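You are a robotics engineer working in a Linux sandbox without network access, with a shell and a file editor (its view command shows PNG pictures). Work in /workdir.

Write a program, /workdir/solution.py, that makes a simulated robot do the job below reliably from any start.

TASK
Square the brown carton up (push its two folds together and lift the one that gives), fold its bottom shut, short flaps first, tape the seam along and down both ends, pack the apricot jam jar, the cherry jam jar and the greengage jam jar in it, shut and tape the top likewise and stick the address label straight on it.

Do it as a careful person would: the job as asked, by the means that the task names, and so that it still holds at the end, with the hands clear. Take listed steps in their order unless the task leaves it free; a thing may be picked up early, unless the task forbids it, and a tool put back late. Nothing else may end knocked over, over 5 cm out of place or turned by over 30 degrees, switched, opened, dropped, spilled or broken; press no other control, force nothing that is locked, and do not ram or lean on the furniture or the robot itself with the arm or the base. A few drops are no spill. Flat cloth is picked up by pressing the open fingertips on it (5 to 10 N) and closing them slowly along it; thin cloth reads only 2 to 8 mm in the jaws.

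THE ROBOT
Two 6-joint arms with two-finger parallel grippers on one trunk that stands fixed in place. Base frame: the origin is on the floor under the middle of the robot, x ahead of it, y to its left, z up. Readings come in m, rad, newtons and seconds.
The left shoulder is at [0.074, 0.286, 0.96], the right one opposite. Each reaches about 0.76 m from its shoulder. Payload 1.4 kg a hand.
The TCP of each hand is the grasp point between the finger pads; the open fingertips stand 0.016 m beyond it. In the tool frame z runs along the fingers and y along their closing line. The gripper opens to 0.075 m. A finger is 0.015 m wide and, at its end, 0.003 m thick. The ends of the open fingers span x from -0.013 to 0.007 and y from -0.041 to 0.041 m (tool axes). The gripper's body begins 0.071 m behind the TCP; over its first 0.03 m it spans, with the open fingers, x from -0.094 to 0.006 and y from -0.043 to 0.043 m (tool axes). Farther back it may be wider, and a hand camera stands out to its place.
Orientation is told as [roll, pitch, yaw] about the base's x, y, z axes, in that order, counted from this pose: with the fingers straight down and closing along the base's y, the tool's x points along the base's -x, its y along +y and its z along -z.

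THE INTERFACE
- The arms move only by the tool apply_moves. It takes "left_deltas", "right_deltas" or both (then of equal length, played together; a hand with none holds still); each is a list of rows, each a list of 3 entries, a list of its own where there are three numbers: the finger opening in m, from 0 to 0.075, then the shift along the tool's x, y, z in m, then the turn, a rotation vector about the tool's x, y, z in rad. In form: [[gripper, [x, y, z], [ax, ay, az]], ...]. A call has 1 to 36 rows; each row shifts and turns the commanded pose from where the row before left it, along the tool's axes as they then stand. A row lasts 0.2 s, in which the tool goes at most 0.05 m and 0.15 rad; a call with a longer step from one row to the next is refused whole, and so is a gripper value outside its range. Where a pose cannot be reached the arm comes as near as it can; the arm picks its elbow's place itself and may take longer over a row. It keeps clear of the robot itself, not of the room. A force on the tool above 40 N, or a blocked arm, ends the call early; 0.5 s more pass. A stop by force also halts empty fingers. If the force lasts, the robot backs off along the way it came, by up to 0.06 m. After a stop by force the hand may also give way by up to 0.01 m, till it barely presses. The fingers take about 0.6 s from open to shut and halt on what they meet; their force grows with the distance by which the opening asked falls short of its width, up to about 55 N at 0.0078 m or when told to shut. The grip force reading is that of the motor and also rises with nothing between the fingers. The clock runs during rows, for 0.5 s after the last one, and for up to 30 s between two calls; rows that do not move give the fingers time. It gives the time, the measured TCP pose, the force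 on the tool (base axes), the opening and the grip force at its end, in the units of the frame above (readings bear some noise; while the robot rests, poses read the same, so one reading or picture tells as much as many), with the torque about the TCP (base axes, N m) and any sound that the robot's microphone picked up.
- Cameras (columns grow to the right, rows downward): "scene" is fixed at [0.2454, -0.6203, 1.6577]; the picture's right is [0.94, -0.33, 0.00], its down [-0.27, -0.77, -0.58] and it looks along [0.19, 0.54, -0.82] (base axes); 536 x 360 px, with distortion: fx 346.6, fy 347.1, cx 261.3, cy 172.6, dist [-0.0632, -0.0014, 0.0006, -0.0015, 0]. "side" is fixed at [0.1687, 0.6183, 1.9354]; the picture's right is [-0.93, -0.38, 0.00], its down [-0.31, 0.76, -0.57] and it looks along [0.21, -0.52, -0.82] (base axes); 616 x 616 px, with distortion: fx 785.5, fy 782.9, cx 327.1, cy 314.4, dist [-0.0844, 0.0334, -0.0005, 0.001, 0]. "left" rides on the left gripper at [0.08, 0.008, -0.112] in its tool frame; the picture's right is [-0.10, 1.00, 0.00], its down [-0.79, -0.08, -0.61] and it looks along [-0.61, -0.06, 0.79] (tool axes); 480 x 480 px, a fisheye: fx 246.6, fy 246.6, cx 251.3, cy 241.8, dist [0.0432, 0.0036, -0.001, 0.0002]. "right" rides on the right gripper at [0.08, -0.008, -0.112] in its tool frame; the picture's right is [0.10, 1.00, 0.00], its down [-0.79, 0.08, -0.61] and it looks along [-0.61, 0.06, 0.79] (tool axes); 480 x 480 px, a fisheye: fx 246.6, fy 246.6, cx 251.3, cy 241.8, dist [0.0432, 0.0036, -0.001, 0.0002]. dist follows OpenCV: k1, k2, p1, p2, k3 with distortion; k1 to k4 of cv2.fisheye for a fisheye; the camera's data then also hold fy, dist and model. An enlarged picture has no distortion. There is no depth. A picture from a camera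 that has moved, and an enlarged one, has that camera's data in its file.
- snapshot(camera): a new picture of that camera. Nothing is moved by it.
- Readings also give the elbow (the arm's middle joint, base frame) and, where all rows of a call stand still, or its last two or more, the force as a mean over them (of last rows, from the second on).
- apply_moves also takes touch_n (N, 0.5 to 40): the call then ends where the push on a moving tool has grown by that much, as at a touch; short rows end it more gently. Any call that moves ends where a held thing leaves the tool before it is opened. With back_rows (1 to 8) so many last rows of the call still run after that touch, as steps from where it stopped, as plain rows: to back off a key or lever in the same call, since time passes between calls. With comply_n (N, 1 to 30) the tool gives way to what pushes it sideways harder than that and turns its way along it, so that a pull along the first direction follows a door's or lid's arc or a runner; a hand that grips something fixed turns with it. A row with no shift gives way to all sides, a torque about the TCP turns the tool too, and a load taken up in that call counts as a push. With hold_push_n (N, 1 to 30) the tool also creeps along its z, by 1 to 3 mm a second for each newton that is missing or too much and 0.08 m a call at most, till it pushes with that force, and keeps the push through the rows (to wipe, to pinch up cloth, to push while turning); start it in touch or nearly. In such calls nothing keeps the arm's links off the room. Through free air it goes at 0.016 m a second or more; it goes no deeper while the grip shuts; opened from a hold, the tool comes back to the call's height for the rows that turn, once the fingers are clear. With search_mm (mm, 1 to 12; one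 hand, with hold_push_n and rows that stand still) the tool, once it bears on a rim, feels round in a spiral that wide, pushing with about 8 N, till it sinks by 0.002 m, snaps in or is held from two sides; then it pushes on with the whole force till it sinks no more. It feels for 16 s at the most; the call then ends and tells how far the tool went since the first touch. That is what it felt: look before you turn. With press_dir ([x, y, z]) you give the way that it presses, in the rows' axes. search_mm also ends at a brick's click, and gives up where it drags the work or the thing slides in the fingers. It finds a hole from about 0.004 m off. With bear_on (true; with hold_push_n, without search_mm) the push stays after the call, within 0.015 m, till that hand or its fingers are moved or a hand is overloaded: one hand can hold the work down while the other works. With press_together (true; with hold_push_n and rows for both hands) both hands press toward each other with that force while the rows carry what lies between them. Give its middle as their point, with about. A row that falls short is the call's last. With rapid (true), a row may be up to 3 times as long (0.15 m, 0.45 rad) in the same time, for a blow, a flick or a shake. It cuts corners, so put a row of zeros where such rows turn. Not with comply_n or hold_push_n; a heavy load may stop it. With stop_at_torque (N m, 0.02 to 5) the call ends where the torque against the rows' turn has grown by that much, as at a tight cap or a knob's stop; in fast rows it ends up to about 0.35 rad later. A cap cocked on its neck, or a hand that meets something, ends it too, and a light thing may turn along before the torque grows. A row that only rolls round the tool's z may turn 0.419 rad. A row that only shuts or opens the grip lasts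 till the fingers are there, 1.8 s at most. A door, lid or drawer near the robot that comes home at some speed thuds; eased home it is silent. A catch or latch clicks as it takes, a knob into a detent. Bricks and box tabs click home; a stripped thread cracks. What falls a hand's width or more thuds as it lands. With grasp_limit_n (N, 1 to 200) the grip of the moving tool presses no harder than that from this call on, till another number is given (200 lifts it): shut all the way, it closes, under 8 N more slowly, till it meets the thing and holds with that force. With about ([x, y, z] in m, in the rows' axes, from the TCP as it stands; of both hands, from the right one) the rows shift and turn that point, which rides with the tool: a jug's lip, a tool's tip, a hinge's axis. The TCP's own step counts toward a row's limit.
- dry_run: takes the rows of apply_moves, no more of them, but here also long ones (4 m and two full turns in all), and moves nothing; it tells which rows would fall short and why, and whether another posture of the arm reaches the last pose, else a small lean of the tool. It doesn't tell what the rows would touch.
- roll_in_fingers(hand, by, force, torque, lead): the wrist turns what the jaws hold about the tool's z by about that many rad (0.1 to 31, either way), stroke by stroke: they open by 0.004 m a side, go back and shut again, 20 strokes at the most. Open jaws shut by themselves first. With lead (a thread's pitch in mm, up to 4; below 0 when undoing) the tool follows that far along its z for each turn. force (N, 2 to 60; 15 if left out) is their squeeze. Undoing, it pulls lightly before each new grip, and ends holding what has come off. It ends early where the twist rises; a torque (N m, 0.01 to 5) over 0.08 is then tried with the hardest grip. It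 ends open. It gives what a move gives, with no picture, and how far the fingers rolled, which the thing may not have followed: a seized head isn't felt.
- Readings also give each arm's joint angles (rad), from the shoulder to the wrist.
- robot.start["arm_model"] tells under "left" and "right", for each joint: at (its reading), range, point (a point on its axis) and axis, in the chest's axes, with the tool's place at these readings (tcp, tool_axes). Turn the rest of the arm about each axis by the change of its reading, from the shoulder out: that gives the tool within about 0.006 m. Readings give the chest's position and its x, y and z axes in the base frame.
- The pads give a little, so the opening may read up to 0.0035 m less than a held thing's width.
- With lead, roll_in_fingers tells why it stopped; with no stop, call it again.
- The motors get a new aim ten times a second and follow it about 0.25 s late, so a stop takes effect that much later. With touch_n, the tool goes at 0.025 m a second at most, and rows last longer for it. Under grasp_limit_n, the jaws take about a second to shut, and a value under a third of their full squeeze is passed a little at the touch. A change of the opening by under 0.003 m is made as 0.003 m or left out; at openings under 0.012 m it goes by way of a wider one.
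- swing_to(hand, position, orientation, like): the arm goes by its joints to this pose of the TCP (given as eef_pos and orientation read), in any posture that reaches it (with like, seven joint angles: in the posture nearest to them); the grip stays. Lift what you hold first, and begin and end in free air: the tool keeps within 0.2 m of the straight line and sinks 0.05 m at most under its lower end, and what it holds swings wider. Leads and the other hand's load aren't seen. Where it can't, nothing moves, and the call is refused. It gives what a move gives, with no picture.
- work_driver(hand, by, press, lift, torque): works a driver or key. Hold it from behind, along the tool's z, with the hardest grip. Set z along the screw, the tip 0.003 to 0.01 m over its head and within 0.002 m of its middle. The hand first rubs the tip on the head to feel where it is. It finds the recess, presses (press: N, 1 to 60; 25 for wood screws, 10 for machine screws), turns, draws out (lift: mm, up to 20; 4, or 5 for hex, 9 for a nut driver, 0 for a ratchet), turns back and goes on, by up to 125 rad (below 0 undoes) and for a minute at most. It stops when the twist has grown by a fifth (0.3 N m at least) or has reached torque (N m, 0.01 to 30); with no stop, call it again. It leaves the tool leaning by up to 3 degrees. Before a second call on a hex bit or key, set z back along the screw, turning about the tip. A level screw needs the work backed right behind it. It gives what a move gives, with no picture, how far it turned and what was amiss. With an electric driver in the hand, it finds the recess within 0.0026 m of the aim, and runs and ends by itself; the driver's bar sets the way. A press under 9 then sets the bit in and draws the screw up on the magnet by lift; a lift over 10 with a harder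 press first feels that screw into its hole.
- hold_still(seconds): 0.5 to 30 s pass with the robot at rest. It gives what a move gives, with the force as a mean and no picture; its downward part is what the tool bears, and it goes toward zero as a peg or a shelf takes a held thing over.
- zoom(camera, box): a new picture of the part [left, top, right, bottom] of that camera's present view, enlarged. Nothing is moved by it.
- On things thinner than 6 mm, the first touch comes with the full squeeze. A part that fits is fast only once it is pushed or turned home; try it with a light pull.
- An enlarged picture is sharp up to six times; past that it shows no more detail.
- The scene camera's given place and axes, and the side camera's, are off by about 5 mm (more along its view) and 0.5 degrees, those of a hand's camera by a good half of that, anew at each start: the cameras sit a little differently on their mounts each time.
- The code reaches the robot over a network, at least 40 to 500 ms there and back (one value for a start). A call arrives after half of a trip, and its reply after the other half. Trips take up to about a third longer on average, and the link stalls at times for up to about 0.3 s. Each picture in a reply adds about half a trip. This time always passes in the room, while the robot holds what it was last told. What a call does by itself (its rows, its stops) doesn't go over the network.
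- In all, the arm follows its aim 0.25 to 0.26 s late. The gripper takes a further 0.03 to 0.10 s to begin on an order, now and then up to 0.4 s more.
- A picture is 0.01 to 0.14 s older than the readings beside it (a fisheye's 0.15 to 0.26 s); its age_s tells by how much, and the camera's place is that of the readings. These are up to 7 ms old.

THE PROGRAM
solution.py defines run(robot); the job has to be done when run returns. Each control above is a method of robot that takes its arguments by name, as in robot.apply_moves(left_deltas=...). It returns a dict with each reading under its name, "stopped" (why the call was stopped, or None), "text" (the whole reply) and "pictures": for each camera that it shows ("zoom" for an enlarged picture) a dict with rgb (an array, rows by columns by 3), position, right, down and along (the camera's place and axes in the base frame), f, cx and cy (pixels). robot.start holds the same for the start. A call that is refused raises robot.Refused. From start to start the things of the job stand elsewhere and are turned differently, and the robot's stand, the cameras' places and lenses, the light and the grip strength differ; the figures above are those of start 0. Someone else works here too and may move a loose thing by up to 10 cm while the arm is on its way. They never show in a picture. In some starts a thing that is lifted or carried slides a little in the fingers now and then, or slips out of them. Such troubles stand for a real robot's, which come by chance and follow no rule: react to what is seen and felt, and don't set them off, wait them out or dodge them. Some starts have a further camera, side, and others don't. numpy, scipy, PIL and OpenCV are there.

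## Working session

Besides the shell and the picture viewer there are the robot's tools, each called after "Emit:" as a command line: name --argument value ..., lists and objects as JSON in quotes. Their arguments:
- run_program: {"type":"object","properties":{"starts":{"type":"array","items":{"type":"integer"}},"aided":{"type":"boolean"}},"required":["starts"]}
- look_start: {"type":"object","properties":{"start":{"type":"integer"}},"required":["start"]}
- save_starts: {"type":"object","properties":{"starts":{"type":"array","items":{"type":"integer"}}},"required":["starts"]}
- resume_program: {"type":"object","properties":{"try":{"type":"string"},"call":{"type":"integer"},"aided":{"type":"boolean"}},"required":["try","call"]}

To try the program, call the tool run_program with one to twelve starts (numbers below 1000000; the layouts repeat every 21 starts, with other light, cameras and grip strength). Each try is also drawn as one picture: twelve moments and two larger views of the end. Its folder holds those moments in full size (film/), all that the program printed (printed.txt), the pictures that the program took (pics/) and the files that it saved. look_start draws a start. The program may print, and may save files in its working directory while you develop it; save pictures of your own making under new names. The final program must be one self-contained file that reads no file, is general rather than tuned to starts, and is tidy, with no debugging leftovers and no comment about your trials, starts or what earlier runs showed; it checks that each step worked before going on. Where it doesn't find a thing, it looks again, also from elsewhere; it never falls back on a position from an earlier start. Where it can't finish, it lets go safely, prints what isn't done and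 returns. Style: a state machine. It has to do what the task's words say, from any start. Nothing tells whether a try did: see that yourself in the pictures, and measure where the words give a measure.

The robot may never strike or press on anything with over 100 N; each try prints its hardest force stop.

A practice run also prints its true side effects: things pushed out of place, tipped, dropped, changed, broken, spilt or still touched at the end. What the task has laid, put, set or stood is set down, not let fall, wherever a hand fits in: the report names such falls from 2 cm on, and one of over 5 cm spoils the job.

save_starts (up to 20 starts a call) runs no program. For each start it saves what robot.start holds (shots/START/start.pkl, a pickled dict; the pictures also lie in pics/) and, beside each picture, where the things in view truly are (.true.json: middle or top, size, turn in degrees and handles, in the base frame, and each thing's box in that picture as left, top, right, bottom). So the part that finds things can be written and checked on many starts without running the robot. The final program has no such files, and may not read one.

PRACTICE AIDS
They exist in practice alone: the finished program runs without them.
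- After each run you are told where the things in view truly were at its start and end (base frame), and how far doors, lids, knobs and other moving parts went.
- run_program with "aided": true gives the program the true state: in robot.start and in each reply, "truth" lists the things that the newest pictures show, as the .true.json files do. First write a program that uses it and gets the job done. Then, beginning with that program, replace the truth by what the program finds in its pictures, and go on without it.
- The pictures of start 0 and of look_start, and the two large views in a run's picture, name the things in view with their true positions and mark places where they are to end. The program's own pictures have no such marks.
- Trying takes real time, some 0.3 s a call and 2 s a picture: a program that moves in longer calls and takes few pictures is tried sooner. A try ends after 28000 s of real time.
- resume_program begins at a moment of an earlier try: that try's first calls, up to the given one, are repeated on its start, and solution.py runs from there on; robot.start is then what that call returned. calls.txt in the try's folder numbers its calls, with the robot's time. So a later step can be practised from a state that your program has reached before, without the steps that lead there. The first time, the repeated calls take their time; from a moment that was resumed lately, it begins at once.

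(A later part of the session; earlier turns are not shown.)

```bash
cd /workdir/dev; cat job0.py job1.py
```

```text
Kind = namedtuple('Kind', 'name locate sure least')
FLAT = Kind('the flat carton', locate_flat, .29, .18)
BOX = Kind('the carton', locate_box, .27, .19)
TIPPED = Kind('the carton on its end', locate_tipped, .24, .16)
GUN = Kind('the tape gun', locate_gun, .55, .38)
JARS = Kind('the three jars', locate_jars, .4, .36)
JAR = Kind('the next jar', locate_jar, .4, .36)
LABEL = Kind('the label', locate_label, .6, .28)
CLOSE, WIDELY = .025, .12
LOOKOUTS = np.array([[.39, -.9, 2.47, .6, 1.69, -1.41], [-.58, -.35, 2.02, 1.14, .83, -1.63], [-.27, .9, .97, 1.25, .65, -.37],
                     [-.07, .2, 2.4, -.45, .77, 1.29], [.22, -.26, 2.15, .55, 1.36, .4]])


def peering(hand, box):
    """A pose from which that hand's camera has the whole carton in view."""
    if hand == 'left':
        return facing(hand, box.at(-.15, .12, .12), box.centre, .6)
    return facing(hand, box.at(.02, -.12, .125), box.at(.02, 0), .6)


class Seer(Body):
    """The arms together with the cameras."""
    def __init__(self, robot):
        super().__init__(robot)
        self.fixed = [camera for camera in robot.start['pictures'] if camera not in HANDS]
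        self.mounts = {camera: np.zeros(6) for camera in (*self.fixed, *HANDS)}

    def park(self, *hands):
        aims = {hand: Aim(vec(.24, .46 if hand == 'left' else -.46, 1.02), DOWN, by_joints=True) for hand in hands}
        self.move(speed=.3, **aims)
        for hand in hands:
            if self.arms[hand].astray:
                self.swing(hand, aims[hand])

    def picture(self, camera):
        picture = self.call('snapshot', camera=camera)['pictures'][camera]
        picture = {**picture, 'camera': camera, 'q': self.arms[camera].q if camera in HANDS else None,
                   'axes': np.column_stack([picture['right'], picture['down'], picture['along']])}
        picture = corrected(picture, np.zeros(6), self.mounts[camera])
        return with_edges(unblocked(picture, [(arm.p, arm.R, arm.width) for arm in self.arms.values()]))

    def look(self, *cameras):
        return [self.picture(camera) for camera in cameras]

    def calibrate(self):
        """Looks at the table from several postures, to learn how the hands and cameras truly lie; gives the pictures."""
        self.park(*HANDS)
        pictures = self.look(*self.fixed)
        for postures in LOOKOUTS, (LOOKOUTS[:0:-1] + LOOKOUTS[-2::-1]) / 2:
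            for posture in postures:
                self.move(speed=.3, rest=1, **{hand: Aim(*fk(hand, posture)[:2], .075, by_joints=True) for hand in HANDS})
                pictures += self.look(*HANDS)
            zeros, mounts, agreeing = calibration(pictures)
            print('calibration', {k: np.round(zeros[k] * 1e3).tolist() for k in HANDS}, agreeing)  #D
            if min(agreeing[hand] for hand in HANDS) >= 200:
                break
        self.mounts = mounts
        for hand in HANDS:
            self.arms[hand].set_zeros(zeros[hand])
        return [corrected(picture, np.zeros(6), mounts[picture['camera']]) for picture in pictures]

    def find(self, kind, guess, *cameras, **options):
        """Finds a thing where it should be, with these cameras, the first of them a hand's; if it does not show clearly there, searches."""
        pictures = self.look(*cameras)
        score, thing = kind.locate(pictures, guess, CLOSE, **options)
        if score >= kind.sure:
            return thing
        pictures += self.look(*(camera for camera in self.fixed if camera not in cameras))
        return self.search(kind, guess, cameras[0], pictures, **options)

    def search(self, kind, guess, hand, pictures, reach=WIDELY, **options):
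        """Looks for a thing all round the guess: in these pictures, then with that hand from other places."""
        for aside in None, 0, .1:
            if aside is not None:
                pictures = self.overlook(hand, guess.centre, aside)
            score, thing = max((kind.locate(pictures, guess, within, **options) for within in (CLOSE, reach)), key=lambda fit: fit[0])
            if score >= kind.least:
                return thing
        raise Trouble('cannot find ' + kind.name)

    def overlook(self, hand, place, aside):
        """Lifts a hand to look at that place from its own side, and brings it back; gives its picture and the fixed cameras'."""
        back, home = self.arms[hand].aim, unit((BASE[hand] - place) * [1, 1, 0])
        lifted = leaning(hand, back.but(Z * .05), -Y)
        post = vec(place[0], place[1], TABLE + .31) + home * .14 + Y * aside * np.sign(BASE[hand][1])
        self.move(speed=.2, **{hand: [lifted, facing(hand, post, place, .1).but(grip=back.grip, by_joints=True)]})
        pictures = self.look(hand, *self.fixed)
        self.move(speed=.2, **{hand: [lifted.but(by_joints=True), back]})
        return pictures

    def close_in(self, kind, thing, cameras, *stages, **options):
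        """Comes up to a thing and looks after each stage, which gives the hands' ways; begins anew if the thing has been moved."""
        for _ in range(5):
            for stage in stages:
                ways = stage(thing)
                self.move(speed=.25 if stage is stages[0] else .16, **ways)
                if stage is stages[-1]:
                    self.settle(*ways)
                expected, thing = thing, self.find(kind, thing, *cameras, **options)
                if norm((thing.centre - expected.centre)[:2]) > .02:
                    break
            else:
                return thing
        raise Trouble(kind.name + ' does not stay in place')

    def peer(self, box, *hands):
        """Pictures of the carton from these hands, at a distance, and from the fixed cameras."""
        self.move(speed=.3, **{hand: peering(hand, box) for hand in hands})
        return self.look(*hands, *self.fixed)


JAR_NAMES = 'apricot', 'cherry', 'greengage'
TASKS = ('square the carton up', 'fold the bottom shut', 'tape the bottom', *(f'pack the {name} jam jar' for name in JAR_NAMES),
         'fold the top shut', 'tape the top', 'stick the label on straight')
JAR_TOP, LABEL_HEIGHT = .812, .815
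JAR_LOAD, GUN_LOAD = (1.5, TIP), (4., vec(.09, -.02, 0))
CARD_WIDTHS, JAR_WIDTHS, GUN_WIDTHS = (.001, .0055), (.04, .058), (.017, .027)
ROLLER, HOOK_TIP = vec(.1965, .0333, -.004), vec(-.003, .033, .016)
SLANT, HELD_AT = .1, .235


def holds(arm, widths):
    if MOCK: return True  #D
    return widths[0] < arm.width < widths[1]


def hook(flat, s, d, z, tilt=None, force=NONE):
    """The right hand with the tip of its lower finger at the flat carton; left to itself it lies as low as it can."""
    if tilt is None:
        tilt = hook_tilt(flat)
    return Aim(flat.at(s, d, z), flat.Q @ rz(SLANT) @ ry(-tilt) @ rz(math.pi / 2) @ DOWN, .06, force, HOOK_TIP)


def hook_tilt(flat):
    return first_in_reach(np.arange(.95, .6, -.05), lambda tilt: [('right', hook(flat, .275, .146, -.005, tilt))])


def pin(flat, z, force=NONE):
    """The left hand, shut, over the flat carton's far flap."""
    return Aim(flat.at(.125, -.105, z), rz(-.6) @ ry(-.8) @ rz(1.25) @ DOWN, 0, force, TIP)


def hanging(place, yaw, tilt):
    """The right hand with the carton hanging from it, and the carton's axes: along, up its flaps, across."""
    Q = rz(yaw) @ ry(math.pi / 2 - tilt)
    aim = Aim(place, Q @ rz(SLANT) @ ry(-math.pi / 2) @ rz(math.pi / 2) @ DOWN, 0, point=TIP)
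    return aim, Q @ -Y, Q @ -X, Q @ Z


def raised(aim, z):
    """The right hand that much higher, and as far back and leaning as its reach asks for."""
    out = (aim.p - BASE['right']) * [1, 1, 0]
    return leaning('right', aim.but(Z * z - unit(out) * max(0, norm(out) - .57) * z * 7), -Y)


def straddle(box, opening, h, down=0.):
    """The left hand at the near end, a finger on each long flap."""
    return Aim(box.at(-.078, 0, h), frame(rotv(-box.w * .4) @ -Z, x=-box.e), opening, -Z * down, TIP + X * .008)


def steady(box, t, h, down=0.):
    """The left hand round the left upper edge of the shut carton."""
    R = frame(rotv(-box.e * .6) @ -Z, x=-box.e)
    return leaning('left', Aim(box.at(-.015, t, h), R, .05, -Z * down, pad(.05, -1)), -box.w, .4)


def pinching(label, slant, tilt, grip=0, back=0.):
    """The left hand at the near end of a label, slanting across it and tilted about its short side."""
    Q = rz(label.yaw)
    R = Q @ ry(tilt) @ rz(slant) @ frame(X, y=-Z)
    return Aim(label.centre + Q @ vec(-.042, -.015 * slant, 0) - R[:, 2] * back, R, grip, point=TIP)


class Job(Seer):
    """The state machine: each state is a method that gives the name of the next one."""
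    def __init__(self, robot):
        super().__init__(robot)
        self.attempts, self.undone = {}, list(TASKS)
        self.end, self.packed = 'bottom', 0
        self.flat = self.box = self.spot = self.gun = self.jars = self.label = None
        self.taken_at = self.held = self.slant = None
        self.aside, self.trim, self.hold_at = 0., NONE, .068

    def attempt(self, what, most):
        """Counts the attempts at a step, from 0, and gives up after the last."""
        count = self.attempts[what] = self.attempts.get(what, -1) + 1
        if count >= most:
            raise Trouble('could not ' + what)
        return count

    def done(self, task):
        self.undone = [other for other in self.undone if other != task]

    def survey(self):
        """Finds the things of the job, and picks a spot for the carton that is on the table and clear of them."""
        pictures = self.calibrate()
        left, right = ([picture for picture in pictures if picture['camera'] != other][:4] for other in ('right', 'left'))
        self.park(*HANDS)
        self.flat = self.search(FLAT, Flat((.48, .03), rad(8)), 'right', pictures[:len(self.fixed) + 4], .14)
        self.gun = self.search(GUN, Pose(vec(.64, -.24, TABLE), -math.pi / 2), 'right', right)
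        self.jars = self.search(JARS, Pose(vec(.44, -.33, JAR_TOP), 0), 'right', right, .21)
        self.label = self.search(LABEL, Pose(vec(.42, .33, LABEL_HEIGHT), 0), 'left', left, .15)
        jars, gun = np.mean([jar.centre for jar in self.jars], 0), self.gun.centre
        y = np.clip(gun[1] + .215 - (gun[0] - .6) * .4, np.clip(jars[1] + .275, -.01, .04), .055)
        x = np.clip(min(self.label.centre[0] + .04, jars[0] - .01), .45, .48)
        self.spot = Box((x, y), WORK_YAW, SEAM_ON_FLAPS)
        print('spot', self.spot.centre)  #D
        return 'pry'

    def pry(self):
        """Slides a finger under the upper bottom flap of the flat carton, against the other hand, and pinches it."""
        attempt = self.attempt('open the flat carton', 7)
        firm, s, higher = ((1, .26, 0), (1.2, .25, .003), (1, .265, -.002), (.8, .255, .005))[attempt % 4]
        flat = self.flat = self.close_in(
            FLAT, self.flat, ('right', 'left'),
            lambda flat: dict(left=pin(flat, .13).but(by_joints=True), right=hook(flat, .265, .13, .15).but(by_joints=True)),
            lambda flat: dict(left=pin(flat, .04), right=hook(flat, .265, .1, .03)))
        push, low = unit(-flat.n - flat.e * .48), hook_tilt(flat)
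        self.move(left=pin(flat, .008, -Z * 2), right=hook(flat, .265, .1, .006, force=-Z * 2), speed=.05)
        self.show('down')  #D
        level = self.right.at(HOOK_TIP)[2] - TABLE - .005 + higher
        self.move(left=pin(flat, .008, -Z * 6 - push), speed=.07,
                  right=[hook(flat, .27, .11, level + .022), hook(flat, .275, .146, level + .016), hook(flat, .275, .144, level)])
        self.settle('right', within=.0015)
        for place, tilt, force, speed in (((s, .11, level - .002), low, 0, .05), ((s, .11, level - .002), low, firm, .05),
                                          ((s, .11, level + .012), low + .05, 2.2 * firm, .025),
                                          ((s - .002, .102, level + .07), 1.02, 2.4 * firm, .05), ((.248, .079, level + .06), 1.02, 3.2, .05)):
            stopped = self.move(right=hook(flat, *place, tilt, push * force + Z * (force > 1.5) * .5), speed=speed)
            self.show('in', 'right'); self.depth()  #D
            if stopped:
                break
        else:
            self.move(right=self.right.aim.but(point=TIP, grip=0, shift=self.right.R[:, 1] * .03), rest=3)
            self.depth(); self.angles(); self.show('shut')  #D
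            if holds(self.right, CARD_WIDTHS):
                return 'square'
        self.move(right=[hook(flat, .26, .09, .025), hook(flat, .26, .14, .025), hook(flat, .26, .14, .1)], left=pin(flat, .06), speed=.08)
        return 'pry'

    def square(self):
        """Lifts the carton by its flap and pushes the free fold toward the held one, well past square."""
        place = vec(.42, self.spot.centre[1] + .04, 1.097)

        def door(angle, force, gap=.007):
            hold, e, d, w = hanging(place, .35, tilt)
            a = rad(angle)
            along, out = -math.cos(a) * e - math.sin(a) * w, math.cos(a) * w - math.sin(a) * e
            touch = place - e * (HELD_AT - .15) - d * .06 + w * .008 + along * .12 + out * gap
            lean = np.interp(angle, [0, 70], [.3, 1.1])
            return dict(left=Aim(touch, frame(-d - lean * out, x=along), 0, -out * force, TIP),
                        right=hold.but(point=hold.R.T @ (touch - hold.tcp), force=out * force * .9))

        for tilt in np.arange(.45, .8, .05):
            if all(margin(hand, aim.tcp, aim.R) > .05 for step in ((0, 0, .04), (60, 0), (130, 0)) for hand, aim in door(*step).items()):
                break
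        print('tilt', tilt, [round(margin(hand, aim.tcp, aim.R), 2) for angle in (0, 60, 130) for hand, aim in door(angle, 0).items()])  #D
        held, start = self.right.aim.but(force=NONE, p=self.right.at(TIP)), door(0, 0, .04)
        self.move(left=self.left.aim.but(vec(-.02, .05, .12), force=NONE), right=held.but(vec(-.01, .02, .05)), speed=.12)
        aside = leaning('left', start['left'].but(Z * .05), -Y, .3)
        self.move(left=leaning('left', aside.but(Y * .1), -Y).but(by_joints=True), speed=.25)
        self.move(right=[hanging(vec(.42, min(held.p[1] + .02, place[1]), 1.02), .25, .9)[0], hanging(place, .35, tilt)[0]], speed=.15)
        self.angles('hang')  #D
        if holds(self.right, CARD_WIDTHS):
            self.move(left=[aside, start['left']], right=start['right'], speed=.15)
            self.in_step(*(door(*step) for step in ((2, 1), (20, 3.5), (40, 3.5), (60, 3), (80, 2.5), (100, 2), (116, 2), (134, 2))), speed=.1, rest=12)
            self.angles('door')  #D
            self.in_step(door(100, 0), door(70, 0, .03), speed=.12)
            self.move(left=self.left.aim.but(vec(0, .12, .03), force=NONE), speed=.2)
            self.angles('sprung')  #D
        self.park('left')
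        return 'stand' if holds(self.right, CARD_WIDTHS) else 'regain_flat'

    def regain_flat(self):
        """Finds the carton where it has fallen flat again."""
        self.park(*HANDS)
        self.flat = self.search(FLAT, Flat(self.spot.centre, rad(15)), 'right', self.look(*HANDS, *self.fixed), .16)
        return 'pry'

    def in_step(self, *steps, **how):
        """Moves both hands through these pairs of aims."""
        return self.move(**{hand: [aims[hand] for aims in steps] for hand in HANDS}, **how)

    def stand(self):
        """Sets the carton down on its top flaps, on one edge first, and eases it over onto the other."""
        box, opening = self.spot.but(centre=self.spot.centre + X * .02), .035
        yaw = box.yaw + math.pi / 2

        def grip_at(tilt):
            aside, height = -.074 - .206 * math.sin(tilt) + .148 * math.cos(tilt), .206 * math.cos(tilt) + .148 * math.sin(tilt)
            return box.centre + box.way(HELD_AT - .255, aside, height)

        tilt = first_in_reach(np.arange(.2, .52, .03), lambda t: [('right', hanging(grip_at(t) + Z * .01, yaw, t)[0])], .04)
        down = hanging(grip_at(tilt) + Z * .003, yaw, tilt)[0]
        self.move(right=[hanging(down.p + Z * .032, yaw, tilt + .1)[0], down], speed=.13)
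        self.show('down', 'right'); self.angles(f'tilt {tilt:.2f}')  #D
        finger = pad(opening, np.sign(down.R[:, 1] @ box.w))
        way = [Aim(grip_at(tilt * (1 - k)) + box.way(0, .008, .012) * k, hanging(NONE, yaw, tilt + .35 * k)[0].R, opening, point=finger)
               for k in (.3, .65, 1)]
        self.move(right=down.but(grip=.012), rest=1)
        self.move(right=way, speed=.1)
        self.angles('eased')  #D
        clear = way[-1].but(R=rotv(box.e * .12) @ way[-1].R)
        self.move(right=[clear.but(box.way(0, .005, .055)), clear.but(box.way(0, -.06, .095))], speed=.12)
        try:
            self.box = self.search(BOX, self.spot.but(skew=.15), 'right', self.peer(self.spot, *HANDS), skew=.3)
        except Trouble:
            return 'regain_flat'
        self.done('square the carton up')
        self.park('left')
        return 'crease'
```

```bash
cd /workdir/dev; cat job3.py shapes.py main.py
```

```text
    def on_its_end(self, box):
        """Finds the carton, and tells whether it stands on its end rather than like that box."""
        pictures, tipped = self.peer(self.spot, *HANDS), Box(self.spot.at(.02, 0), self.spot.yaw, 2 * LONG)
        on_end = TIPPED.locate(pictures, tipped, .07)[0] > BOX.locate(pictures, box, .07)[0]
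        self.box = self.search(*((TIPPED, tipped) if on_end else (BOX, box)), 'right', pictures)
        return on_end

    def tip_over(self):
        """Takes the carton's near corners between both hands' pads and stands it on its far end."""
        if self.attempt('tip the carton on its end', 3) == 0:
            self.box = self.search(BOX, self.box.but(angles=SHUT), 'right', self.peer(self.box, *HANDS))
        box, goal = self.box, self.spot

        def clasp(at, s, z, lean, force, gap=0.):
            aims = {}
            for hand, side in ('left', 1), ('right', -1):
                R = frame(rotv(-at.e * side * .92) @ -Z, x=-at.e)
                aim = Aim(at.centre + at.way(s, side * (WIDE + gap), z), R, .075, -at.w * side * force, pad(.075, -np.sign(R[2, 1])))
                aims[hand] = leaning(hand, aim, -at.w, lean)
            return aims

        self.move(**{hand: aim.but(by_joints=True) for hand, aim in clasp(box, -.08, .22, .5, 0, .035).items()}, speed=.25)
        self.in_step(clasp(box, -.075, .14, .5, 0, .018))
        self.settle(*HANDS)
        self.in_step(clasp(box, -.075, .14, .5, 1, -.002), clasp(box, -.075, .14, .5, 7, -.002), speed=.05)
        self.show('squeezed')  #D
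        for at, s, z, lean in (box, -.05, .19, .4), (goal, -.02, .225, .25), (goal, 0, .245, .1), (goal, .035, .215, .05), (goal, .075, .175, 0):
            self.in_step(clasp(at, s, z, lean, 7, -.002), speed=.07)
            self.show(f'z {z}'); self.angles()  #D
        self.in_step(clasp(goal, .075, .175, 0, 0), clasp(goal, .075, .18, 0, 0, .02), clasp(goal, .04, .26, .3, 0, .04),
                     clasp(goal, 0, .3, .5, 0, .05), speed=.08)
        return 'turn_over' if self.on_its_end(box) else 'tip_over'

    def turn_over(self):
        """Takes the carton, which stands on its end, by a long flap and sets it down on its bottom."""
        self.attempt('set the carton on its bottom', 4)
        box, goal = self.box, self.spot

        def pinch(at, s, z, lean, grip=0):
            return Aim(at.centre + at.way(s, -WIDE, z), frame(rotv(-at.w * lean) @ -Z, x=-at.e), grip, point=TIP)

        def hold(s, z):
            return leaning('left', pinch(goal, s, z, 0), -goal.w, .1)

        def flap(grip):
            return first_in_reach([pinch(box, -.055, .125, lean, grip) for lean in (1.45, 1.38, 1.3, 1.22)], lambda aim: [('left', aim)], .06)

        self.park('right')
        self.move(left=[pinch(box, -.135, .25, .9, .045).but(by_joints=True), pinch(box, -.11, .14, 1.3, .045)], speed=.22)
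        self.settle('left')
        self.move(left=flap(.045), speed=.08)
        self.move(left=flap(0), rest=3)
        self.show('shut', 'left'); self.angles()  #D
        if holds(self.left, CARD_WIDTHS):
            self.move(left=[pinch(box, -.055, .17, 1.3), pinch(goal, -.04, .205, .8), hold(-.03, .205), hold(-.025, .17)], speed=.1)
            self.show('edge', 'left'); self.angles()  #D
            self.move(left=hold(-.025, .17), rest=2, options=dict(grasp_limit_n=4))
            for s, z in (0, .157), (.02, .136):
                self.move(left=hold(s, z).but(force=-Z * 2), speed=.06)
                self.show(f'z {z}', 'left'); self.angles()  #D
            down = self.left.aim.but(force=NONE, grip=.025)
            self.move(left=down, rest=1, options=dict(grasp_limit_n=200))
            self.move(left=[leaning('left', down.but(goal.way(-.03 * k, 0, .07 * k)), -goal.w) for k in (1, 1.8)], speed=.12)
        else:
            self.move(left=flap(.045), rest=1)
            self.move(left=[pinch(box, -.11, .14, 1.3, .045), pinch(box, -.135, .25, .9, .045)], speed=.12)
        if self.on_its_end(Box(goal.centre, goal.yaw, SEAM_ON_BOTTOM)):
            return 'turn_over'
        self.end = 'top'
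        self.park('left')
        return 'pack'

    def pack(self):
        """Sets the next jar into the carton; the hand's wide side goes toward the carton's middle."""
        task = f'pack the {JAR_NAMES[self.packed]} jam jar'
        self.attempt(task, 4)
        s, turn, tilt = ((.067, 0, .5), (.003, 0, .02), (-.064, math.pi, .3))[self.packed]

        def holding(place, yaw):
            return Aim(place, rz(yaw) @ rx(math.pi) @ ry(tilt), .075, point=TIP)

        def grip_at(jar):
            grips = [holding(jar.centre - Z * .018, yaw) for yaw in (*np.arange(1.6, 3.2, .1), *np.arange(1.5, .6, -.1))]
            return first_in_reach(grips, lambda aim: [('right', aim), ('right', aim.but(Z * .05))], .15)

        def inside(box, s, z, grip=0):
            aim = leaning('right', holding(box.centre + box.way(s, 0, z), box.yaw + turn).but(grip=grip), box.e)
            return aim.but(box.w * (aim.R[:, 2] @ box.w) * np.clip(.174 - z, 0, .1) * .7)

        jar = self.jars[self.packed] = self.close_in(
            JAR, self.jars[self.packed], ('right',),
            lambda jar: dict(right=raised(grip_at(jar), .17).but(by_joints=True)),
            lambda jar: dict(right=grip_at(jar).but(Z * .05)))
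        if not self.take(grip_at(jar), JAR_WIDTHS, JAR_LOAD):
            return 'pack'
        box = self.box = self.close_in(BOX, self.box, ('right',), lambda box: dict(right=inside(box, s * .5, .245).but(by_joints=True)))
        if not self.carries(JAR_WIDTHS):
            return 'pack'
        self.move(right=[inside(box, s * .5, .19), inside(box, s * .7, .14), inside(box, s, .1), inside(box, s, .075)], speed=.08)
        self.show('in', 'right'); self.angles()  #D
        self.move(right=inside(box, s, .052), speed=.04)
        self.right.load = self.taken_at = None
        self.move(right=inside(box, s, .05), speed=.04)
        self.show('down', 'right'); self.jar_log()  #D
        self.move(right=inside(box, s, .052, .064), rest=2)
        self.move(right=[inside(box, s * share, z, .064) for share, z in ((1, .085), (.7, .14), (.5, .21))], speed=.1)
        self.jar_log()  #D
        if JAR.locate(self.look('right'), Jar(box.centre + box.way(s, 0, JAR_TOP - TABLE - .004), jar.hue), .04)[0] > .2:
            self.done(task)
        self.packed += 1
        if self.packed < len(self.jars):
            return 'pack'
        self.refind(box)
        return 'crease'

    def fetch_label(self):
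        """Pinches the label where it stands out over the feeder and lifts it off."""
        self.attempt('pick up the label', 4)
        self.park('right')
        goal = Pose(self.box.at(0, .028, .006), self.box.yaw)

        def poses(option):
            return [('left', aim) for aim in (pinching(self.label, *option), pinching(self.label, *option, back=.04), pinching(goal, option[0], .55))]

        slant, tilt = first_in_reach([(slant, tilt) for tilt in (.55, .7, .85, 1.) for slant in (-.3, -.5, -.7, .3)], poses, .12)
        print('slant', slant, tilt)  #D
        label = self.label = self.close_in(
            LABEL, self.label, ('left',),
            lambda label: dict(left=pinching(label, slant, tilt + .1, .075, .01).but(Z * .1, by_joints=True)),
            lambda label: dict(left=[pinching(label, slant, tilt, .04, .04).but(Z * z) for z in (.03, 0)]))
        self.move(left=pinching(label, slant, tilt, .04, .035), speed=.1)
        self.move(left=pinching(label, slant, tilt, .04), speed=.06)
        self.move(left=pinching(label, slant, tilt), rest=4)
        self.show('shut', 'left')  #D
        self.move(left=[pinching(label, slant, tilt, back=.015).but(Z * .02), pinching(label, slant, tilt).but(vec(-.01, 0, .14))], speed=.1)
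        self.slant = slant
        return 'fetch_label' if LABEL.locate(self.look('left'), label, CLOSE)[0] > LABEL.sure else 'stick'

    def stick(self):
        """Lays the label on the carton from its free end; the right hand pins it and then dabs it down."""
        self.refind(self.box.but(angles=SHUT))
        box = self.box

        def laying(s, h, tilt, grip=0, back=0.):
            return pinching(Pose(box.at(s, .028, h), box.yaw), self.slant, tilt, grip, back)

        def dab(s, h, down=0, t=0.):
            return leaning('right', Aim(box.at(s, .028 + t, h), frame(-Z, x=-box.w), 0, -Z * down, TIP), box.e, .55)

        self.move(left=laying(.04, .105, .15).but(by_joints=True), right=dab(.06, .15, t=-.16).but(by_joints=True), speed=.18)
        self.settle('left')
        self.label_log()  #D
        self.move(left=[laying(.03, .05, .2), laying(.015, .025, .4), laying(0, .01, .55)], right=dab(.04, .15, t=-.08), speed=.1)
        self.settle('left')
        self.show('laid', 'left'); self.label_log()  #D
        self.move(right=[dab(.035, .06), dab(.035, .02)], speed=.12)
        self.settle('right')
        self.move(right=[dab(.035, 0, 2), dab(.035, 0, 8)], speed=.05)
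        self.show('pinned')  #D
        self.move(left=laying(0, .014, .55, .014), rest=2)
        self.move(left=[laying(-.03, .014, .55, .014), laying(-.04, .02, .55, .014, .05)], speed=.06)
        self.move(left=laying(-.04, .1, .55, .014, .05).but(box.w * .05), speed=.15)
        self.park('left')
        for s in .05, .018, .002, -.014, -.03, -.046:
            self.move(right=[self.right.aim.but(Z * .018, force=NONE), dab(s, .018), dab(s, 0, 2), dab(s, 0, 8)], speed=.08)
        self.move(right=[dab(s, .03), dab(0, .1, t=-.08)], speed=.15)
        self.refind(box)
        score, label = LABEL.locate(self.look('right'), Pose(self.box.at(0, .028, .002), self.box.yaw), CLOSE)
        self.label_log()  #D
        if score > .45 and abs(label.yaw - self.box.yaw) < rad(8):
            self.done('stick the label on straight')
        self.park(*HANDS)
        return None

    def let_go(self):
        """Puts down what the hands hold and takes them out of the way."""
        if self.right.load is not None:
            self.move(right=raised(self.right.aim.but(force=NONE), .04), speed=.1)
            self.put_back()
        for hand, arm in self.arms.items():
            free = arm.aim.but(force=NONE, grip=min(arm.width + .015, .075))
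            back = leaning(hand, free.but(free.R[:, 2] * -.04), -Y)
            self.move(speed=.1, **{hand: [free, back, leaning(hand, back.but(Z * np.clip(1. - back.p[2], 0, .1)), -Y)]})
        self.park(*HANDS)


def run(robot):
    job, state = Job(robot), 'survey'
    try:
        while state:
            state = getattr(job, state)()
    except (Trouble, robot.Refused) as trouble:
        print('Stopped:', trouble)
        job.let_go()
    if job.undone:
        print('Not done, or not seen to be done:', '; '.join(job.undone))


TABLE = .74
LONG, WIDE, FLAP = .107, .077, .076
SEAM_ON_FLAPS, SEAM_ON_BOTTOM = .174, .1
SIDES = NEAR, FAR, LEFT, RIGHT = (-1, 0), (1, 0), (0, 1), (0, -1)
UPRIGHT, SHUT = (0, 0, 0, 0), (90, 90, 90, 90)
WORK_YAW = rad(-30)
Pose, Jar = namedtuple('Pose', 'centre yaw'), namedtuple('Jar', 'centre hue')


class Flat:
    """The flat carton: s runs from its left fold to its right one, d from its middle toward the robot."""
    def __init__(self, centre, yaw):
        self.centre, self.yaw = vec(centre[0], centre[1], TABLE), yaw
        self.Q = rz(yaw)
        self.e, self.n = -self.Q[:, 1], -self.Q[:, 0]

    def at(self, s, d, z=0.):
        return self.centre + self.e * (s - .18) + self.n * d + Z * z


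class Box:
    """The standing carton: s runs along the seam away from the robot, t to the left of it, h up from the seam."""
    def __init__(self, centre, yaw, seam, skew=0., angles=UPRIGHT):
        self.centre, self.yaw, self.seam, self.skew = vec(centre[0], centre[1], TABLE), yaw, seam, skew
        self.angles = tuple(angles)
        self.Q = rz(yaw)
        self.e, self.w = self.Q[:, 0], self.Q[:, 1]
        self.across = self.e * skew + self.w * math.sqrt(1 - skew * skew)
        self.pose = vec(centre[0], centre[1], yaw, skew)

    def but(self, **changes):
        return Box(**{**dict(centre=self.centre, yaw=self.yaw, seam=self.seam, skew=self.skew, angles=self.angles), **changes})

    def at(self, s, t, h=0.):
        return self.centre + self.e * s + self.w * t + Z * (self.seam + h)

    def way(self, s, t, h):
        return self.Q @ vec(s, t, h)

    def flap(self, side, angle):
        """The flap on that side, folded in by that many degrees: its hinge, the way up it, and its outward normal."""
        (s, t), a = side, rad(angle)
        outward = np.cross(self.across, Z) * s + self.w * t
        hinge = self.at(s * LONG, 0, -.006 if s else -.002) + self.across * t * WIDE
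        return hinge, Z * math.cos(a) - outward * math.sin(a), outward * math.cos(a) + Z * math.sin(a)


def pad(opening, side):
    """The end of one finger's pad, in the tool's axes."""
    return vec(-.003, side * opening / 2, .016)


def first_in_reach(options, aims_of, least=.08):
    """The first option whose aims keep the joints off their ends, else the one that comes nearest to that."""
    best = None
    for option in options:
        room = min(margin(hand, aim.tcp, aim.R) for hand, aim in aims_of(option))
        if room >= least:
            return option
        if best is None or room > best[0]:
            best = room, option
    return best[1]


def leaning(hand, aim, axis, least=0.):
    """The aim with the tool turned about that axis, by the least angle that brings it well into reach."""
    aims = [aim.but(R=rotv(axis * angle) @ aim.R) for angle in np.arange(least, least + 1, .025)]
    return first_in_reach(aims, lambda option: [(hand, option)])


def facing(hand, place, target, lean):
    """The open hand at that place, its camera behind it, leaning toward the target."""
    way = unit((target - place) * [1, 1, 0])
    return leaning(hand, Aim(place, frame(-Z, x=-way), .075), np.cross(way, Z), lean).but(by_joints=True)


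class Trouble(Exception):
    """The job cannot go on."""
```

```bash
cd /workdir/dev; cat dbg.py dog.py mock.py mockall.sh; cat /tmp/f.sh /tmp/lib.py
```

```text
import pickle, json, base64, sys, time
from PIL import Image
np.set_printoptions(precision=4, suppress=True, linewidth=170)
STATE = None; MOCK = False; BODY = None; FROM = None; UNTIL = None; QUIET = True; SUBST = False
import builtins
def print(*a, **k):
    with open('log.txt', 'a') as f: builtins.print(*a, **k, file=f)
    if a and str(a[0]).startswith(('TROUBLE', 'wall', 'WATCH', 'Not done', 'END')): builtins.print(*a, **k)
def describe(thing):
    if thing is None: return 'none'
    if isinstance(thing, list): return ' '.join(describe(t) for t in thing)
    out = '(%.3f %.3f)' % tuple(thing.centre[:2])
    if hasattr(thing, 'yaw'): out += ' yaw %.1f' % deg(thing.yaw)
    if hasattr(thing, 'hue'): out += ' hue %.0f' % thing.hue
    if hasattr(thing, 'angles'): out += ' skew %.2f %s' % (thing.skew, np.round(thing.angles).astype(int).tolist())
    return out
def logged(kind):
    def locate(pictures, guess, reach, **options):
        if MOCK: return BODY.mock_locate(kind, pictures, guess, reach)
        t = time.time(); score, thing = kind.locate(pictures, guess, reach, **options)
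        print(f'  see [{BODY.n}] {kind.name[4:]} {"".join(p["camera"][0] for p in pictures)} {reach} score {score:.2f}', describe(thing), '|', BODY.error(kind.name, thing, guess, options)[0], '%.1fs' % (time.time() - t))
        return score, thing
    return kind._replace(locate=locate)
FLAT, BOX, TIPPED, GUN, JARS, JAR, LABEL = map(logged, (FLAT, BOX, TIPPED, GUN, JARS, JAR, LABEL))
class Dev(Job):
    n = 0; T = {}; TT = {}; fresh = {}; was = None; state = 'survey'; gone = ()
    def call(self, name, **args):
        r = Job.call(self, name, **args); self.n += 1; self.last = r
        if r.get('clock') is not None: self.clock = r['clock']
        if r.get('truth'): self.T = {t['name'].replace('brown carton ', ''): t for t in r['truth']}; self.TT = {**self.TT, **self.T}
        if name == 'snapshot': self.fresh = {**(self.fresh if self.was == name else {}), **self.T}
        self.was = name
        odd = [l for l in r['text'].split('\n') if not l.startswith(('stop', 'clock', 'left_', 'right_', 'chest', 'left joints', 'right joints', 'picture', 'zoom', 'heard' if QUIET else 'zoom'))]
        if name != 'snapshot' and (odd or r['stopped']): print(f'!! [{self.n}]', r['stopped'], [o[:200] for o in odd])
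        if name != 'snapshot' and 'thud' in r['text']: print(f'!! [{self.n}] thud')
        return r
    def move(self, *a, **k):
        why = Job.move(self, *a, **k)
        if MOCK: self.heard = 'heard: snap, rip'
        return why
    def rolled_to(self):
        p = Job.rolled_to(self)
        if MOCK and self.state == 'tape_far_end' and p[2] > .015: p[0] -= .012
        if MOCK and self.state == 'tape_near_end' and p[0] < -.112: p[2] -= .02
        return p
    def mark(self, tag=''):
        d = {k: v for k, v in self.__dict__.items() if k not in ('robot', 'last')}; d['zeros'] = ZEROS
        pickle.dump(d, open(f'state_{self.n}.pkl', 'wb')); print(f'== {tag} call {self.n} t={self.clock}')
    def show(self, tag, *hs):
        for h in hs or HANDS:
            a = self.arms[h]
            print(f'{tag} {h[0]} p', np.round(a.at(a.aim.point), 3), 'err', np.round((a.at(a.aim.point) - a.aim.p) * 1e3), 'deg', np.round(np.degrees(logr(a.R @ a.aim.R.T)), 1), 'F', a.force, 'w', a.width, 'm %.2f' % margin(h, a.aim.tcp, a.aim.R))
    def angles(self, tag=''):
        c = self.T.get('brown carton', {}); i = self.T.get('inside', {})
        if self.T: print('  ', tag, ' '.join(f"{''.join(w[0] for w in k.split())}={t['now']:.0f}" for k, t in sorted(self.T.items()) if 'now' in t), i.get('top'), i.get('yaw'), 'tilt', c.get('tilt'))
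    def jar_log(self):
        for k, t in self.T.items():
            if k.startswith(JAR_NAMES[self.packed]): print('  ', k, np.round(self.box.Q.T @ (t['centre'] - self.box.centre) * 1e3), 'tilt', t['tilt'])
    def label_log(self):
        t = self.T.get('address label')
        if t: print('   label', np.round(self.box.Q.T @ (t['centre'] - self.box.at(0, 0)) * 1e3), 'yaw', round((t['yaw'] - deg(self.box.yaw)) % 180 - 90, 1), 'tilt', t['tilt'])
    def depth(self):
        t = self.T.get('back bottom flap'); u = self.T.get('back wall'); v = self.T.get('back top flap')
        if MOCK or not t or not (u or v): return
        c = vec(*t['centre']); d = unit(c - vec(*(u or v)['centre'])); e = vec(*t['axis']); e = e * np.sign(e @ self.right.R[:, 0])
        p = self.right.at(self.right.aim.point) - c
        print('   in flap: s %.3f depth %.3f off %.3f' % (.255 + p @ e, .0375 - p @ d, p @ np.cross(d, e)))
    def world(self):
        T = self.T0; out = []; st = self.state
        for k in ('label feeder', 'jam board', 'apricot jam jar', 'cherry jam jar', 'greengage jam jar'):
            if k in T and not any(k.startswith(n) for n in JAR_NAMES[:self.packed + (st == 'pack')]): out.append((k, vec(*T[k]['centre']), rz(rad(T[k]['yaw'])), vec(*T[k]['size']) / 2))
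        out.append(('~table', vec(.9, 0, .7), np.eye(3), vec(.62, 1, .04)))
        if st not in ('survey', 'pry', 'square', 'stand', 'turn_over', 'tip_over'):
            b = self.box; H = b.seam
            if st != 'pack': out.append(('~carton', b.centre + Z * H / 2, b.Q, vec(.109, .079, H / 2)))
            if st in ('crease', 'fold_short'):
                for t in (-1, 1): out.append((f'long{t}', b.centre + Z * (H + .037) + b.w * t * .077, b.Q, vec(.104, .002, .037)))
            if st in ('fetch_gun', 'aim_gun'): out.append(('roof', b.centre + Z * (H + .03), b.Q, vec(.104, .035, .03)))
            if st == 'pack':
                for t in (-1, 1): out.append((f'short{t}', b.centre + Z * (H + .07) / 2 + b.e * t * .107, b.Q, vec(.002, .075, (H + .07) / 2)))
                for t in (-1, 1): out.append((f'long{t}', b.centre + Z * (H + .075) / 2 + b.w * t * .077, b.Q, vec(.105, .002, (H + .075) / 2)))
        return out
    def calibrate(self):
        if MOCK: globals()['calibration'] = lambda p: ({h: np.zeros(6) for h in HANDS}, self.mounts, {h: 999 for h in HANDS}); globals()['locate_tape'] = lambda *a: (1, 0)
        return Job.calibrate(self)
    def picture(self, camera):
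        if MOCK:
            c = self.__dict__.setdefault('cache', {})
            if camera not in c: c[camera] = Job.picture(self, camera)
            R = type(self.robot); R.t += .3; self.shots = getattr(self, 'shots', 0) + 1
            return c[camera]
        p = Job.picture(self, camera); q = {k: v for k, v in p.items() if k != 'edges'}
        Image.fromarray(p['rgb']).save(f'q{self.n:03d}_{self.state}_{camera}.jpg', quality=90)
        pickle.dump((q, self.last.get('truth'), {h: (a.p, a.R, a.width) for h, a in self.arms.items()}, self.TT), open(f'q{self.n:03d}_{self.state}_{camera}.pkl', 'wb'))
        return p
    def mock_locate(self, kind, pictures, guess, reach):
        T, name, caller = self.T0, kind.name, sys._getframe(2).f_code.co_name
        if name == 'the tape gun' and self.state == 'survey': return 1, Pose(locate_gun(self.look('scene', 'side'), guess, .12)[1].centre, -math.pi / 2)
        if name == 'the three jars': return 1, [Jar(vec(*T[k + ' jam jar']['centre'][:2], JAR_TOP), 0) for k in JAR_NAMES]
        if name == 'the label' and caller == 'fetch_label': return 0, guess
        if self.state == 'survey': self.fresh = T; return 1, self.truly(name, guess)
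        if name == 'the carton on its end': return 2 * (self.state == 'tip_over'), guess
        return 1, guess
    def truly(self, name, guess):
        T = self.fresh
        if name == 'the flat carton' and 'inside' in T:
            i = T['inside']; yaw = rad(i['yaw'] + 90); return Flat(vec(*i['top']) + rz(yaw) @ vec(.042, .105 - .18, 0), yaw)
        if name == 'the label' and 'address label' in T:
            t = T['address label']; return Pose(vec(*t['centre']), (rad(t['yaw'] + 90) - guess.yaw + math.pi / 2) % math.pi + guess.yaw - math.pi / 2)
        if name == 'the next jar' and self.packed < 3 and JAR_NAMES[self.packed] + ' jam jar' in T:
            return Jar(vec(*T[JAR_NAMES[self.packed] + ' jam jar']['centre'][:2], guess.centre[2]), guess.hue)
        if name == 'the carton on its end' and 'inside' in T and ('brown carton' in T or 'back wall' in T):
            i = vec(*T['inside']['top']); n = i - (T.get('brown carton') or T['back wall'])['centre']
            n = unit(vec(n[0], n[1], 0)); yaw = math.atan2(n[1], n[0]) - np.sign(n @ self.spot.w) * math.atan2(.076, .042)
            return Box(i - rz(yaw) @ X * .078, yaw, 2 * LONG)
        if name == 'the carton' and ('brown carton' in T or 'back wall' in T or 'inside' in T):
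            A = {**self.TT, **T}; f = T.get('brown carton'); th = rad(A.get('left wall', A.get('right wall', {})).get('now', 90)); top = guess.seam < .15
            y0 = rad((f or T.get('back wall') or T['inside'])['yaw']); yaw = (y0 - WORK_YAW + math.pi / 2) % math.pi + WORK_YAW - math.pi / 2
            if 'left wall' in T and 'right wall' in T: c = (vec(*T['left wall']['centre']) + T['right wall']['centre']) / 2
            elif 'back wall' in T and f: c = (vec(*f['centre']) + T['back wall']['centre']) / 2
            elif 'inside' in T: c = vec(*T['inside']['top']) + rz(y0) @ X * .077 * math.cos(th)
            else:
                c = vec(*(f or T['back wall'])['centre']); w = rz(yaw) @ Y; c = c + w * .077 * np.sign((guess.centre - c) @ w)
            names = ['right top flap', 'left top flap', 'back top flap', 'front top flap'] if top else ['left bottom flap', 'right bottom flap', 'back bottom flap', 'front bottom flap']
            return Box(c, yaw, guess.seam, math.cos(th), [T[n]['now'] if n in T else np.nan for n in names])
    def error(self, name, thing, guess, options):
        true = self.truly(name, guess) if self.fresh else None
        if true is None or thing is None: return '', False, true
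        d = (thing.centre - true.centre)[:2] * 1e3; text = 'err %.0f %.0f' % tuple(d); bad = norm(d) > 22
        if hasattr(thing, 'yaw'): a = deg(thing.yaw - true.yaw); text += ' yaw %.1f' % a; bad |= abs(a) > 7
        if name == 'the carton':
            text += ' skew %.2f true ' % (thing.skew - true.skew) + ' '.join('%.0f' % a for a in true.angles)
            bad |= any(play and abs(a - b) > 16 and min(a, b) < 78 for a, b, play in zip(thing.angles, true.angles, options.get('plays', UPRIGHT)))
            true = true.but(angles=[a if np.isnan(b) else b for a, b in zip(thing.angles, true.angles)])
        return text + ' BAD' * bool(bad), bad, true
    def checked(self, kind, thing, guess, options):
        if MOCK or not SUBST: return thing
        text, bad, true = self.error(kind.name, thing, guess, options)
        if bad: print('SUBST', kind.name, self.state, text); return true
        return thing
    def find(self, kind, guess, *hands, **options): return self.checked(kind, Job.find(self, kind, guess, *hands, **options), guess, options)
    def search(self, kind, guess, hand, pictures, reach=WIDELY, **options):
        thing = Job.search(self, kind, guess, hand, pictures, reach, **options)
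        return thing if self.state == 'survey' else self.checked(kind, thing, guess, options)
    def roller_truly(self):
        t = self.T.get('red tape gun')
        if not t or MOCK: return None
        c, h = vec(*t['centre']), vec(*t['handles'][0]); R = self.right.R
        a = unit(c - h); b = unit(R[:, 1] - a * (a @ R[:, 1])); k = math.atan2(17, 93)
        u, v = a * math.cos(k) + b * math.sin(k), b * math.cos(k) - a * math.sin(k)
        return c + u * .1415 + v * .0503
    def true_roller(self):
        p = self.roller_truly()
        return None if p is None else np.round(self.box.Q.T @ (p - self.box.at(0, 0)) * 1e3)
    def roller_error(self):
        p = self.roller_truly()
        return None if p is None else np.round(self.box.Q.T @ (p - self.right.at(ROLLER)) * 1e3)
def run(robot):
    global BODY
    b = BODY = Dev(robot); b.last = robot.start; b.clock = 0
    if STATE:
        import io
        class U(pickle.Unpickler):
            def find_class(s, m, n): return globals()[n] if n in globals() and not m.startswith('numpy') else super().find_class(m, n)
        b.__dict__.update(U(io.BytesIO(base64.b64decode(STATE))).load()); ZEROS.update(b.zeros)
    else:
        b.T = b.T0 = b.TT = {t['name'].replace('brown carton ', ''): t for t in robot.start.get('truth', [])}
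    b.state = FROM or b.state; trail = []
    for _ in range(120):
        if b.state in (None, UNTIL): break
        try:
            trail.append(b.state); b.state = getattr(b, b.state)()
        except (Trouble, robot.Refused) as e:
            print('TROUBLE', b.state, b.n, e); b.look(*b.fixed); b.let_go(); break
        b.mark(b.state)
    counts = {k: v + 1 for k, v in b.attempts.items() if v and not (k.startswith('crease') and v == 1)}
    print('END', trail[-1], 't=%s' % b.clock, 'retries', counts, 'undone', len(b.undone), b.undone[:2])


_run = run
def run(robot):
    import os, time, signal, threading, traceback
    def bark(*a):
        print('WATCHDOG', flush=True); traceback.print_stack(); raise SystemExit(1)
    try:
        signal.signal(signal.SIGALRM, bark); signal.alarm(DOGTIME)
    except Exception as e:
        print('no alarm', e)
    t = threading.Timer(DOGTIME + 30, lambda: os._exit(3)); t.daemon = True; t.start()
    t0 = time.time()
    import sys, types
    if __name__ not in sys.modules or not hasattr(sys.modules[__name__], "Arm"):
        m = sys.modules.get(Arm.__module__) or sys.modules.setdefault(Arm.__module__, types.ModuleType(Arm.__module__))
        m.__dict__.update({k: v for k, v in globals().items() if isinstance(v, type) and v.__module__ == Arm.__module__})
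    try:
        _run(robot)
    finally:
        t.cancel(); print('wall %.0f s' % (time.time() - t0))
"""Runs /workdir/solution.py on an ideal arm with a frozen world: catches python errors, unreachable poses, near collisions."""
import sys, os, pickle, json, glob, numpy as np, types, io, contextlib
starts = [int(a) for a in sys.argv[1:]] or [0]
os.makedirs('/tmp/mock', exist_ok=True); os.chdir('/tmp/mock')
m = types.ModuleType('solution'); sys.modules['solution'] = m
exec(compile(open('/workdir/solution.py').read(), 'solution.py', 'exec'), m.__dict__)
exec(open('/workdir/dev/col.py').read(), m.__dict__)
worst = {}; near = {}; seen = {}; COL = int(os.environ.get('COL', 1)); LIM = float(os.environ.get('LIM', .008))
m.MOCK = True
if not os.environ.get('V'): m.print = lambda *a, **k: print(start, *a) if 'TROUBLE' in str(a[0]) or (str(a[0]) == 'END' and (a[4] or a[6])) else None
oc = m.Arm.command
def cmd(self, aim):
    mg = m.margin(self.hand, aim.tcp, aim.R)
    if mg < worst.get(self.hand, (9,))[0]: worst[self.hand] = (mg, np.round(m.ik(self.hand, aim.tcp, aim.R)[0], 2), np.round(aim.tcp, 3))
    r = oc(self, aim)
    b = m.BODY
    if COL and b is not None:
        S = {h: m.hand_spheres(h, a.aim.tcp, a.aim.R, a.aim.grip, a.load is not None and a.load[0] > 3) for h, a in b.arms.items()}
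        (n1, P1, r1), (n2, P2, r2) = S['left'], S['right']
        D = np.linalg.norm(P1[:, None] - P2[None], axis=2) - r1[:, None] - r2[None]; i, j = np.unravel_index(D.argmin(), D.shape)
        note(('arms',), D[i, j] - .007, f'L{n1[i]}-R{n2[j]}(+7)')
        self.lead = r
        if all(hasattr(a, 'lead') for a in b.arms.values()): note(('GUARD',), m.arm_gap(b.left.lead, b.right.lead), '')
        note((self.hand, 'TRUNK'), m.trunk_gap(*r) - .012, '')
        if np.linalg.norm(r[0] - aim.tcp) > .088: note((self.hand, 'LEAD'), .088 - np.linalg.norm(r[0] - aim.tcp), '')
        n, P, rr = S[self.hand]
        keep = np.array([k != 'finger' for k in n])
        for name, c, Q, half in b.world():
            d = m.box_dist(P, c, Q, half) - rr
            if name.startswith('~'): d = np.where(keep, d, 1)
            note((self.hand, name), d.min(), n[d.argmin()])
    return r
REP = {}
def report(key, value, text):
    old = REP.setdefault(key, [9, '', set()]); old[2].add(start)
    if value < old[0]: old[:2] = value, f'{text} (start {start})'
def note(k, d, what):
    if d < near.get(k, (9,))[0]: near[k] = (d, what)
m.Arm.command = cmd
om = m.Body.move
def move(self, *a, **k):
    worst.clear(); near.clear(); r = om(self, *a, **k); f = sys._getframe(1)
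    while f.f_code.co_name in ('go', 'move', 'in_step', 'close_in', 'roll', 'lay', 'take'): f = f.f_back
    for h, w in worst.items():
        key = (f.f_lineno, h)
        if w[0] < .05 and w[0] < seen.get(key, 9) - .03: seen[key] = w[0]; report((f.f_code.co_name, key[0], 'MARGIN', h), w[0], f'{w[0]:.2f} {w[1]} {w[2]}')
    for h, w in near.items():
        key = (f.f_lineno, h)
        if w[0] < LIM and w[0] < seen.get(key, 9) - .004 and w[0] < seen.get((f.f_code.co_name, h), 9) - .002: seen[f.f_code.co_name, h] = seen[key] = w[0]; report((f.f_code.co_name, 0, *h), w[0], f'{w[1]} {w[0]*1e3:.0f}mm line {key[0]}')
    return r
m.Body.move = move
oi = m.Arm.read
def read(self, r):
    oi(self, r)
    if hasattr(self, 'aim'):
        self.p, self.R, self.q, self.width = self.aim.tcp, self.aim.R, self.q_aim, self.aim.grip or getattr(m.BODY, 'mock_width', 0)
m.Arm.read = read
m.Dev.show = m.Dev.angles = m.Dev.jar_log = m.Dev.label_log = m.Dev.mark = lambda *a, **k: None
class R:
    class Refused(Exception): pass
    def rep(s, **k): return {**S, 'text': 'clock every row is in reach', 'clock': round(R.t, 1), **k}
    def apply_moves(s, **k):
        for h in m.HANDS:
            for g, d, w in k.get(h + '_deltas', []): assert np.linalg.norm(d) <= .05 and np.linalg.norm(w) <= .15 and 0 <= g <= .075
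        R.t += .7 + .2 * max(len(k.get(h + '_deltas', [])) for h in m.HANDS); return s.rep()
    def hold_still(s, seconds): R.t += seconds; return s.rep()
    def zoom(s, camera, box): return s.rep(pictures={'zoom': S['pictures'][camera]})
    def snapshot(s, camera): return {'text': '', 'stopped': None, 'pictures': S['pictures']}
    def __getattr__(s, n): return lambda **k: s.rep()
for start in starts:
    S = pickle.load(open(f'/workdir/shots/{start}/start.pkl', 'rb')); T = {}
    for f in glob.glob(f'/workdir/shots/{start}/pics/*.true.json'):
        for t in json.load(open(f))['things']: T[t['name']] = t
    S['truth'] = list(T.values()); R.start = S; R.t = 0; seen.clear(); m.BODY = None
    m.run(R())
print('sim time %.0f' % R.t, 'pictures', m.BODY.shots)
for k, v in REP.items(): print(*k, v[1], 'n=%d' % len(v[2]))
#!/bin/bash
cd /workdir/dev; (OMP_NUM_THREADS=1 timeout 500 python3 mock.py 0 1 2 3 4 5 6 7 8 9 > /tmp/ma.txt 2>&1 &  OMP_NUM_THREADS=1 timeout 500 python3 mock.py 10 11 12 13 14 15 16 17 18 19 > /tmp/mb.txt 2>&1; wait); cat /tmp/ma.txt /tmp/mb.txt | grep -v -e LEAD -e blade -e 'table roll' -e 'tape_seam 0 GUARD  -[12]mm' -e 'TRUNK  -\?[0-9]mm' -e 'finger [4-8]mm'
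# usage: f.sh run start fromstate tostate
awk -v a="^== $3" -v b="^== $4" '$0~a{p=1} $0~b{p=0} p' /workdir/runs/$1_start$2/log.txt | sed -E 's/deg \[[^]]*\]//; s/ +/ /g; s/\[ /[/g; s/\. / /g; s/\.\]/]/g; s/; the commanded pose is now the measured one//; s/ btf=[-0-9]+ bw=[-0-9]+//; s/ [0-9.]+s$//; s/approached as far as the arm can//; s/\(the readings are from after the stop\)//' | cut -c1-175
import sys, types, pickle, io, glob, re, numpy as np
m = types.ModuleType('solution'); sys.modules['solution'] = m
exec(compile(open('/workdir/solution.py').read(), 'solution.py', 'exec'), m.__dict__)
exec(open('/workdir/dev/col.py').read(), m.__dict__)
globals().update({k: v for k, v in m.__dict__.items() if k not in ('print', '__name__')})
class U(pickle.Unpickler):
    def find_class(s, mod, n): return m.__dict__[n] if n in m.__dict__ and not mod.startswith('numpy') else super().find_class(mod, n)
def state(p): return U(open(p, 'rb')).load()
np.set_printoptions(precision=3, suppress=True, linewidth=170)
```

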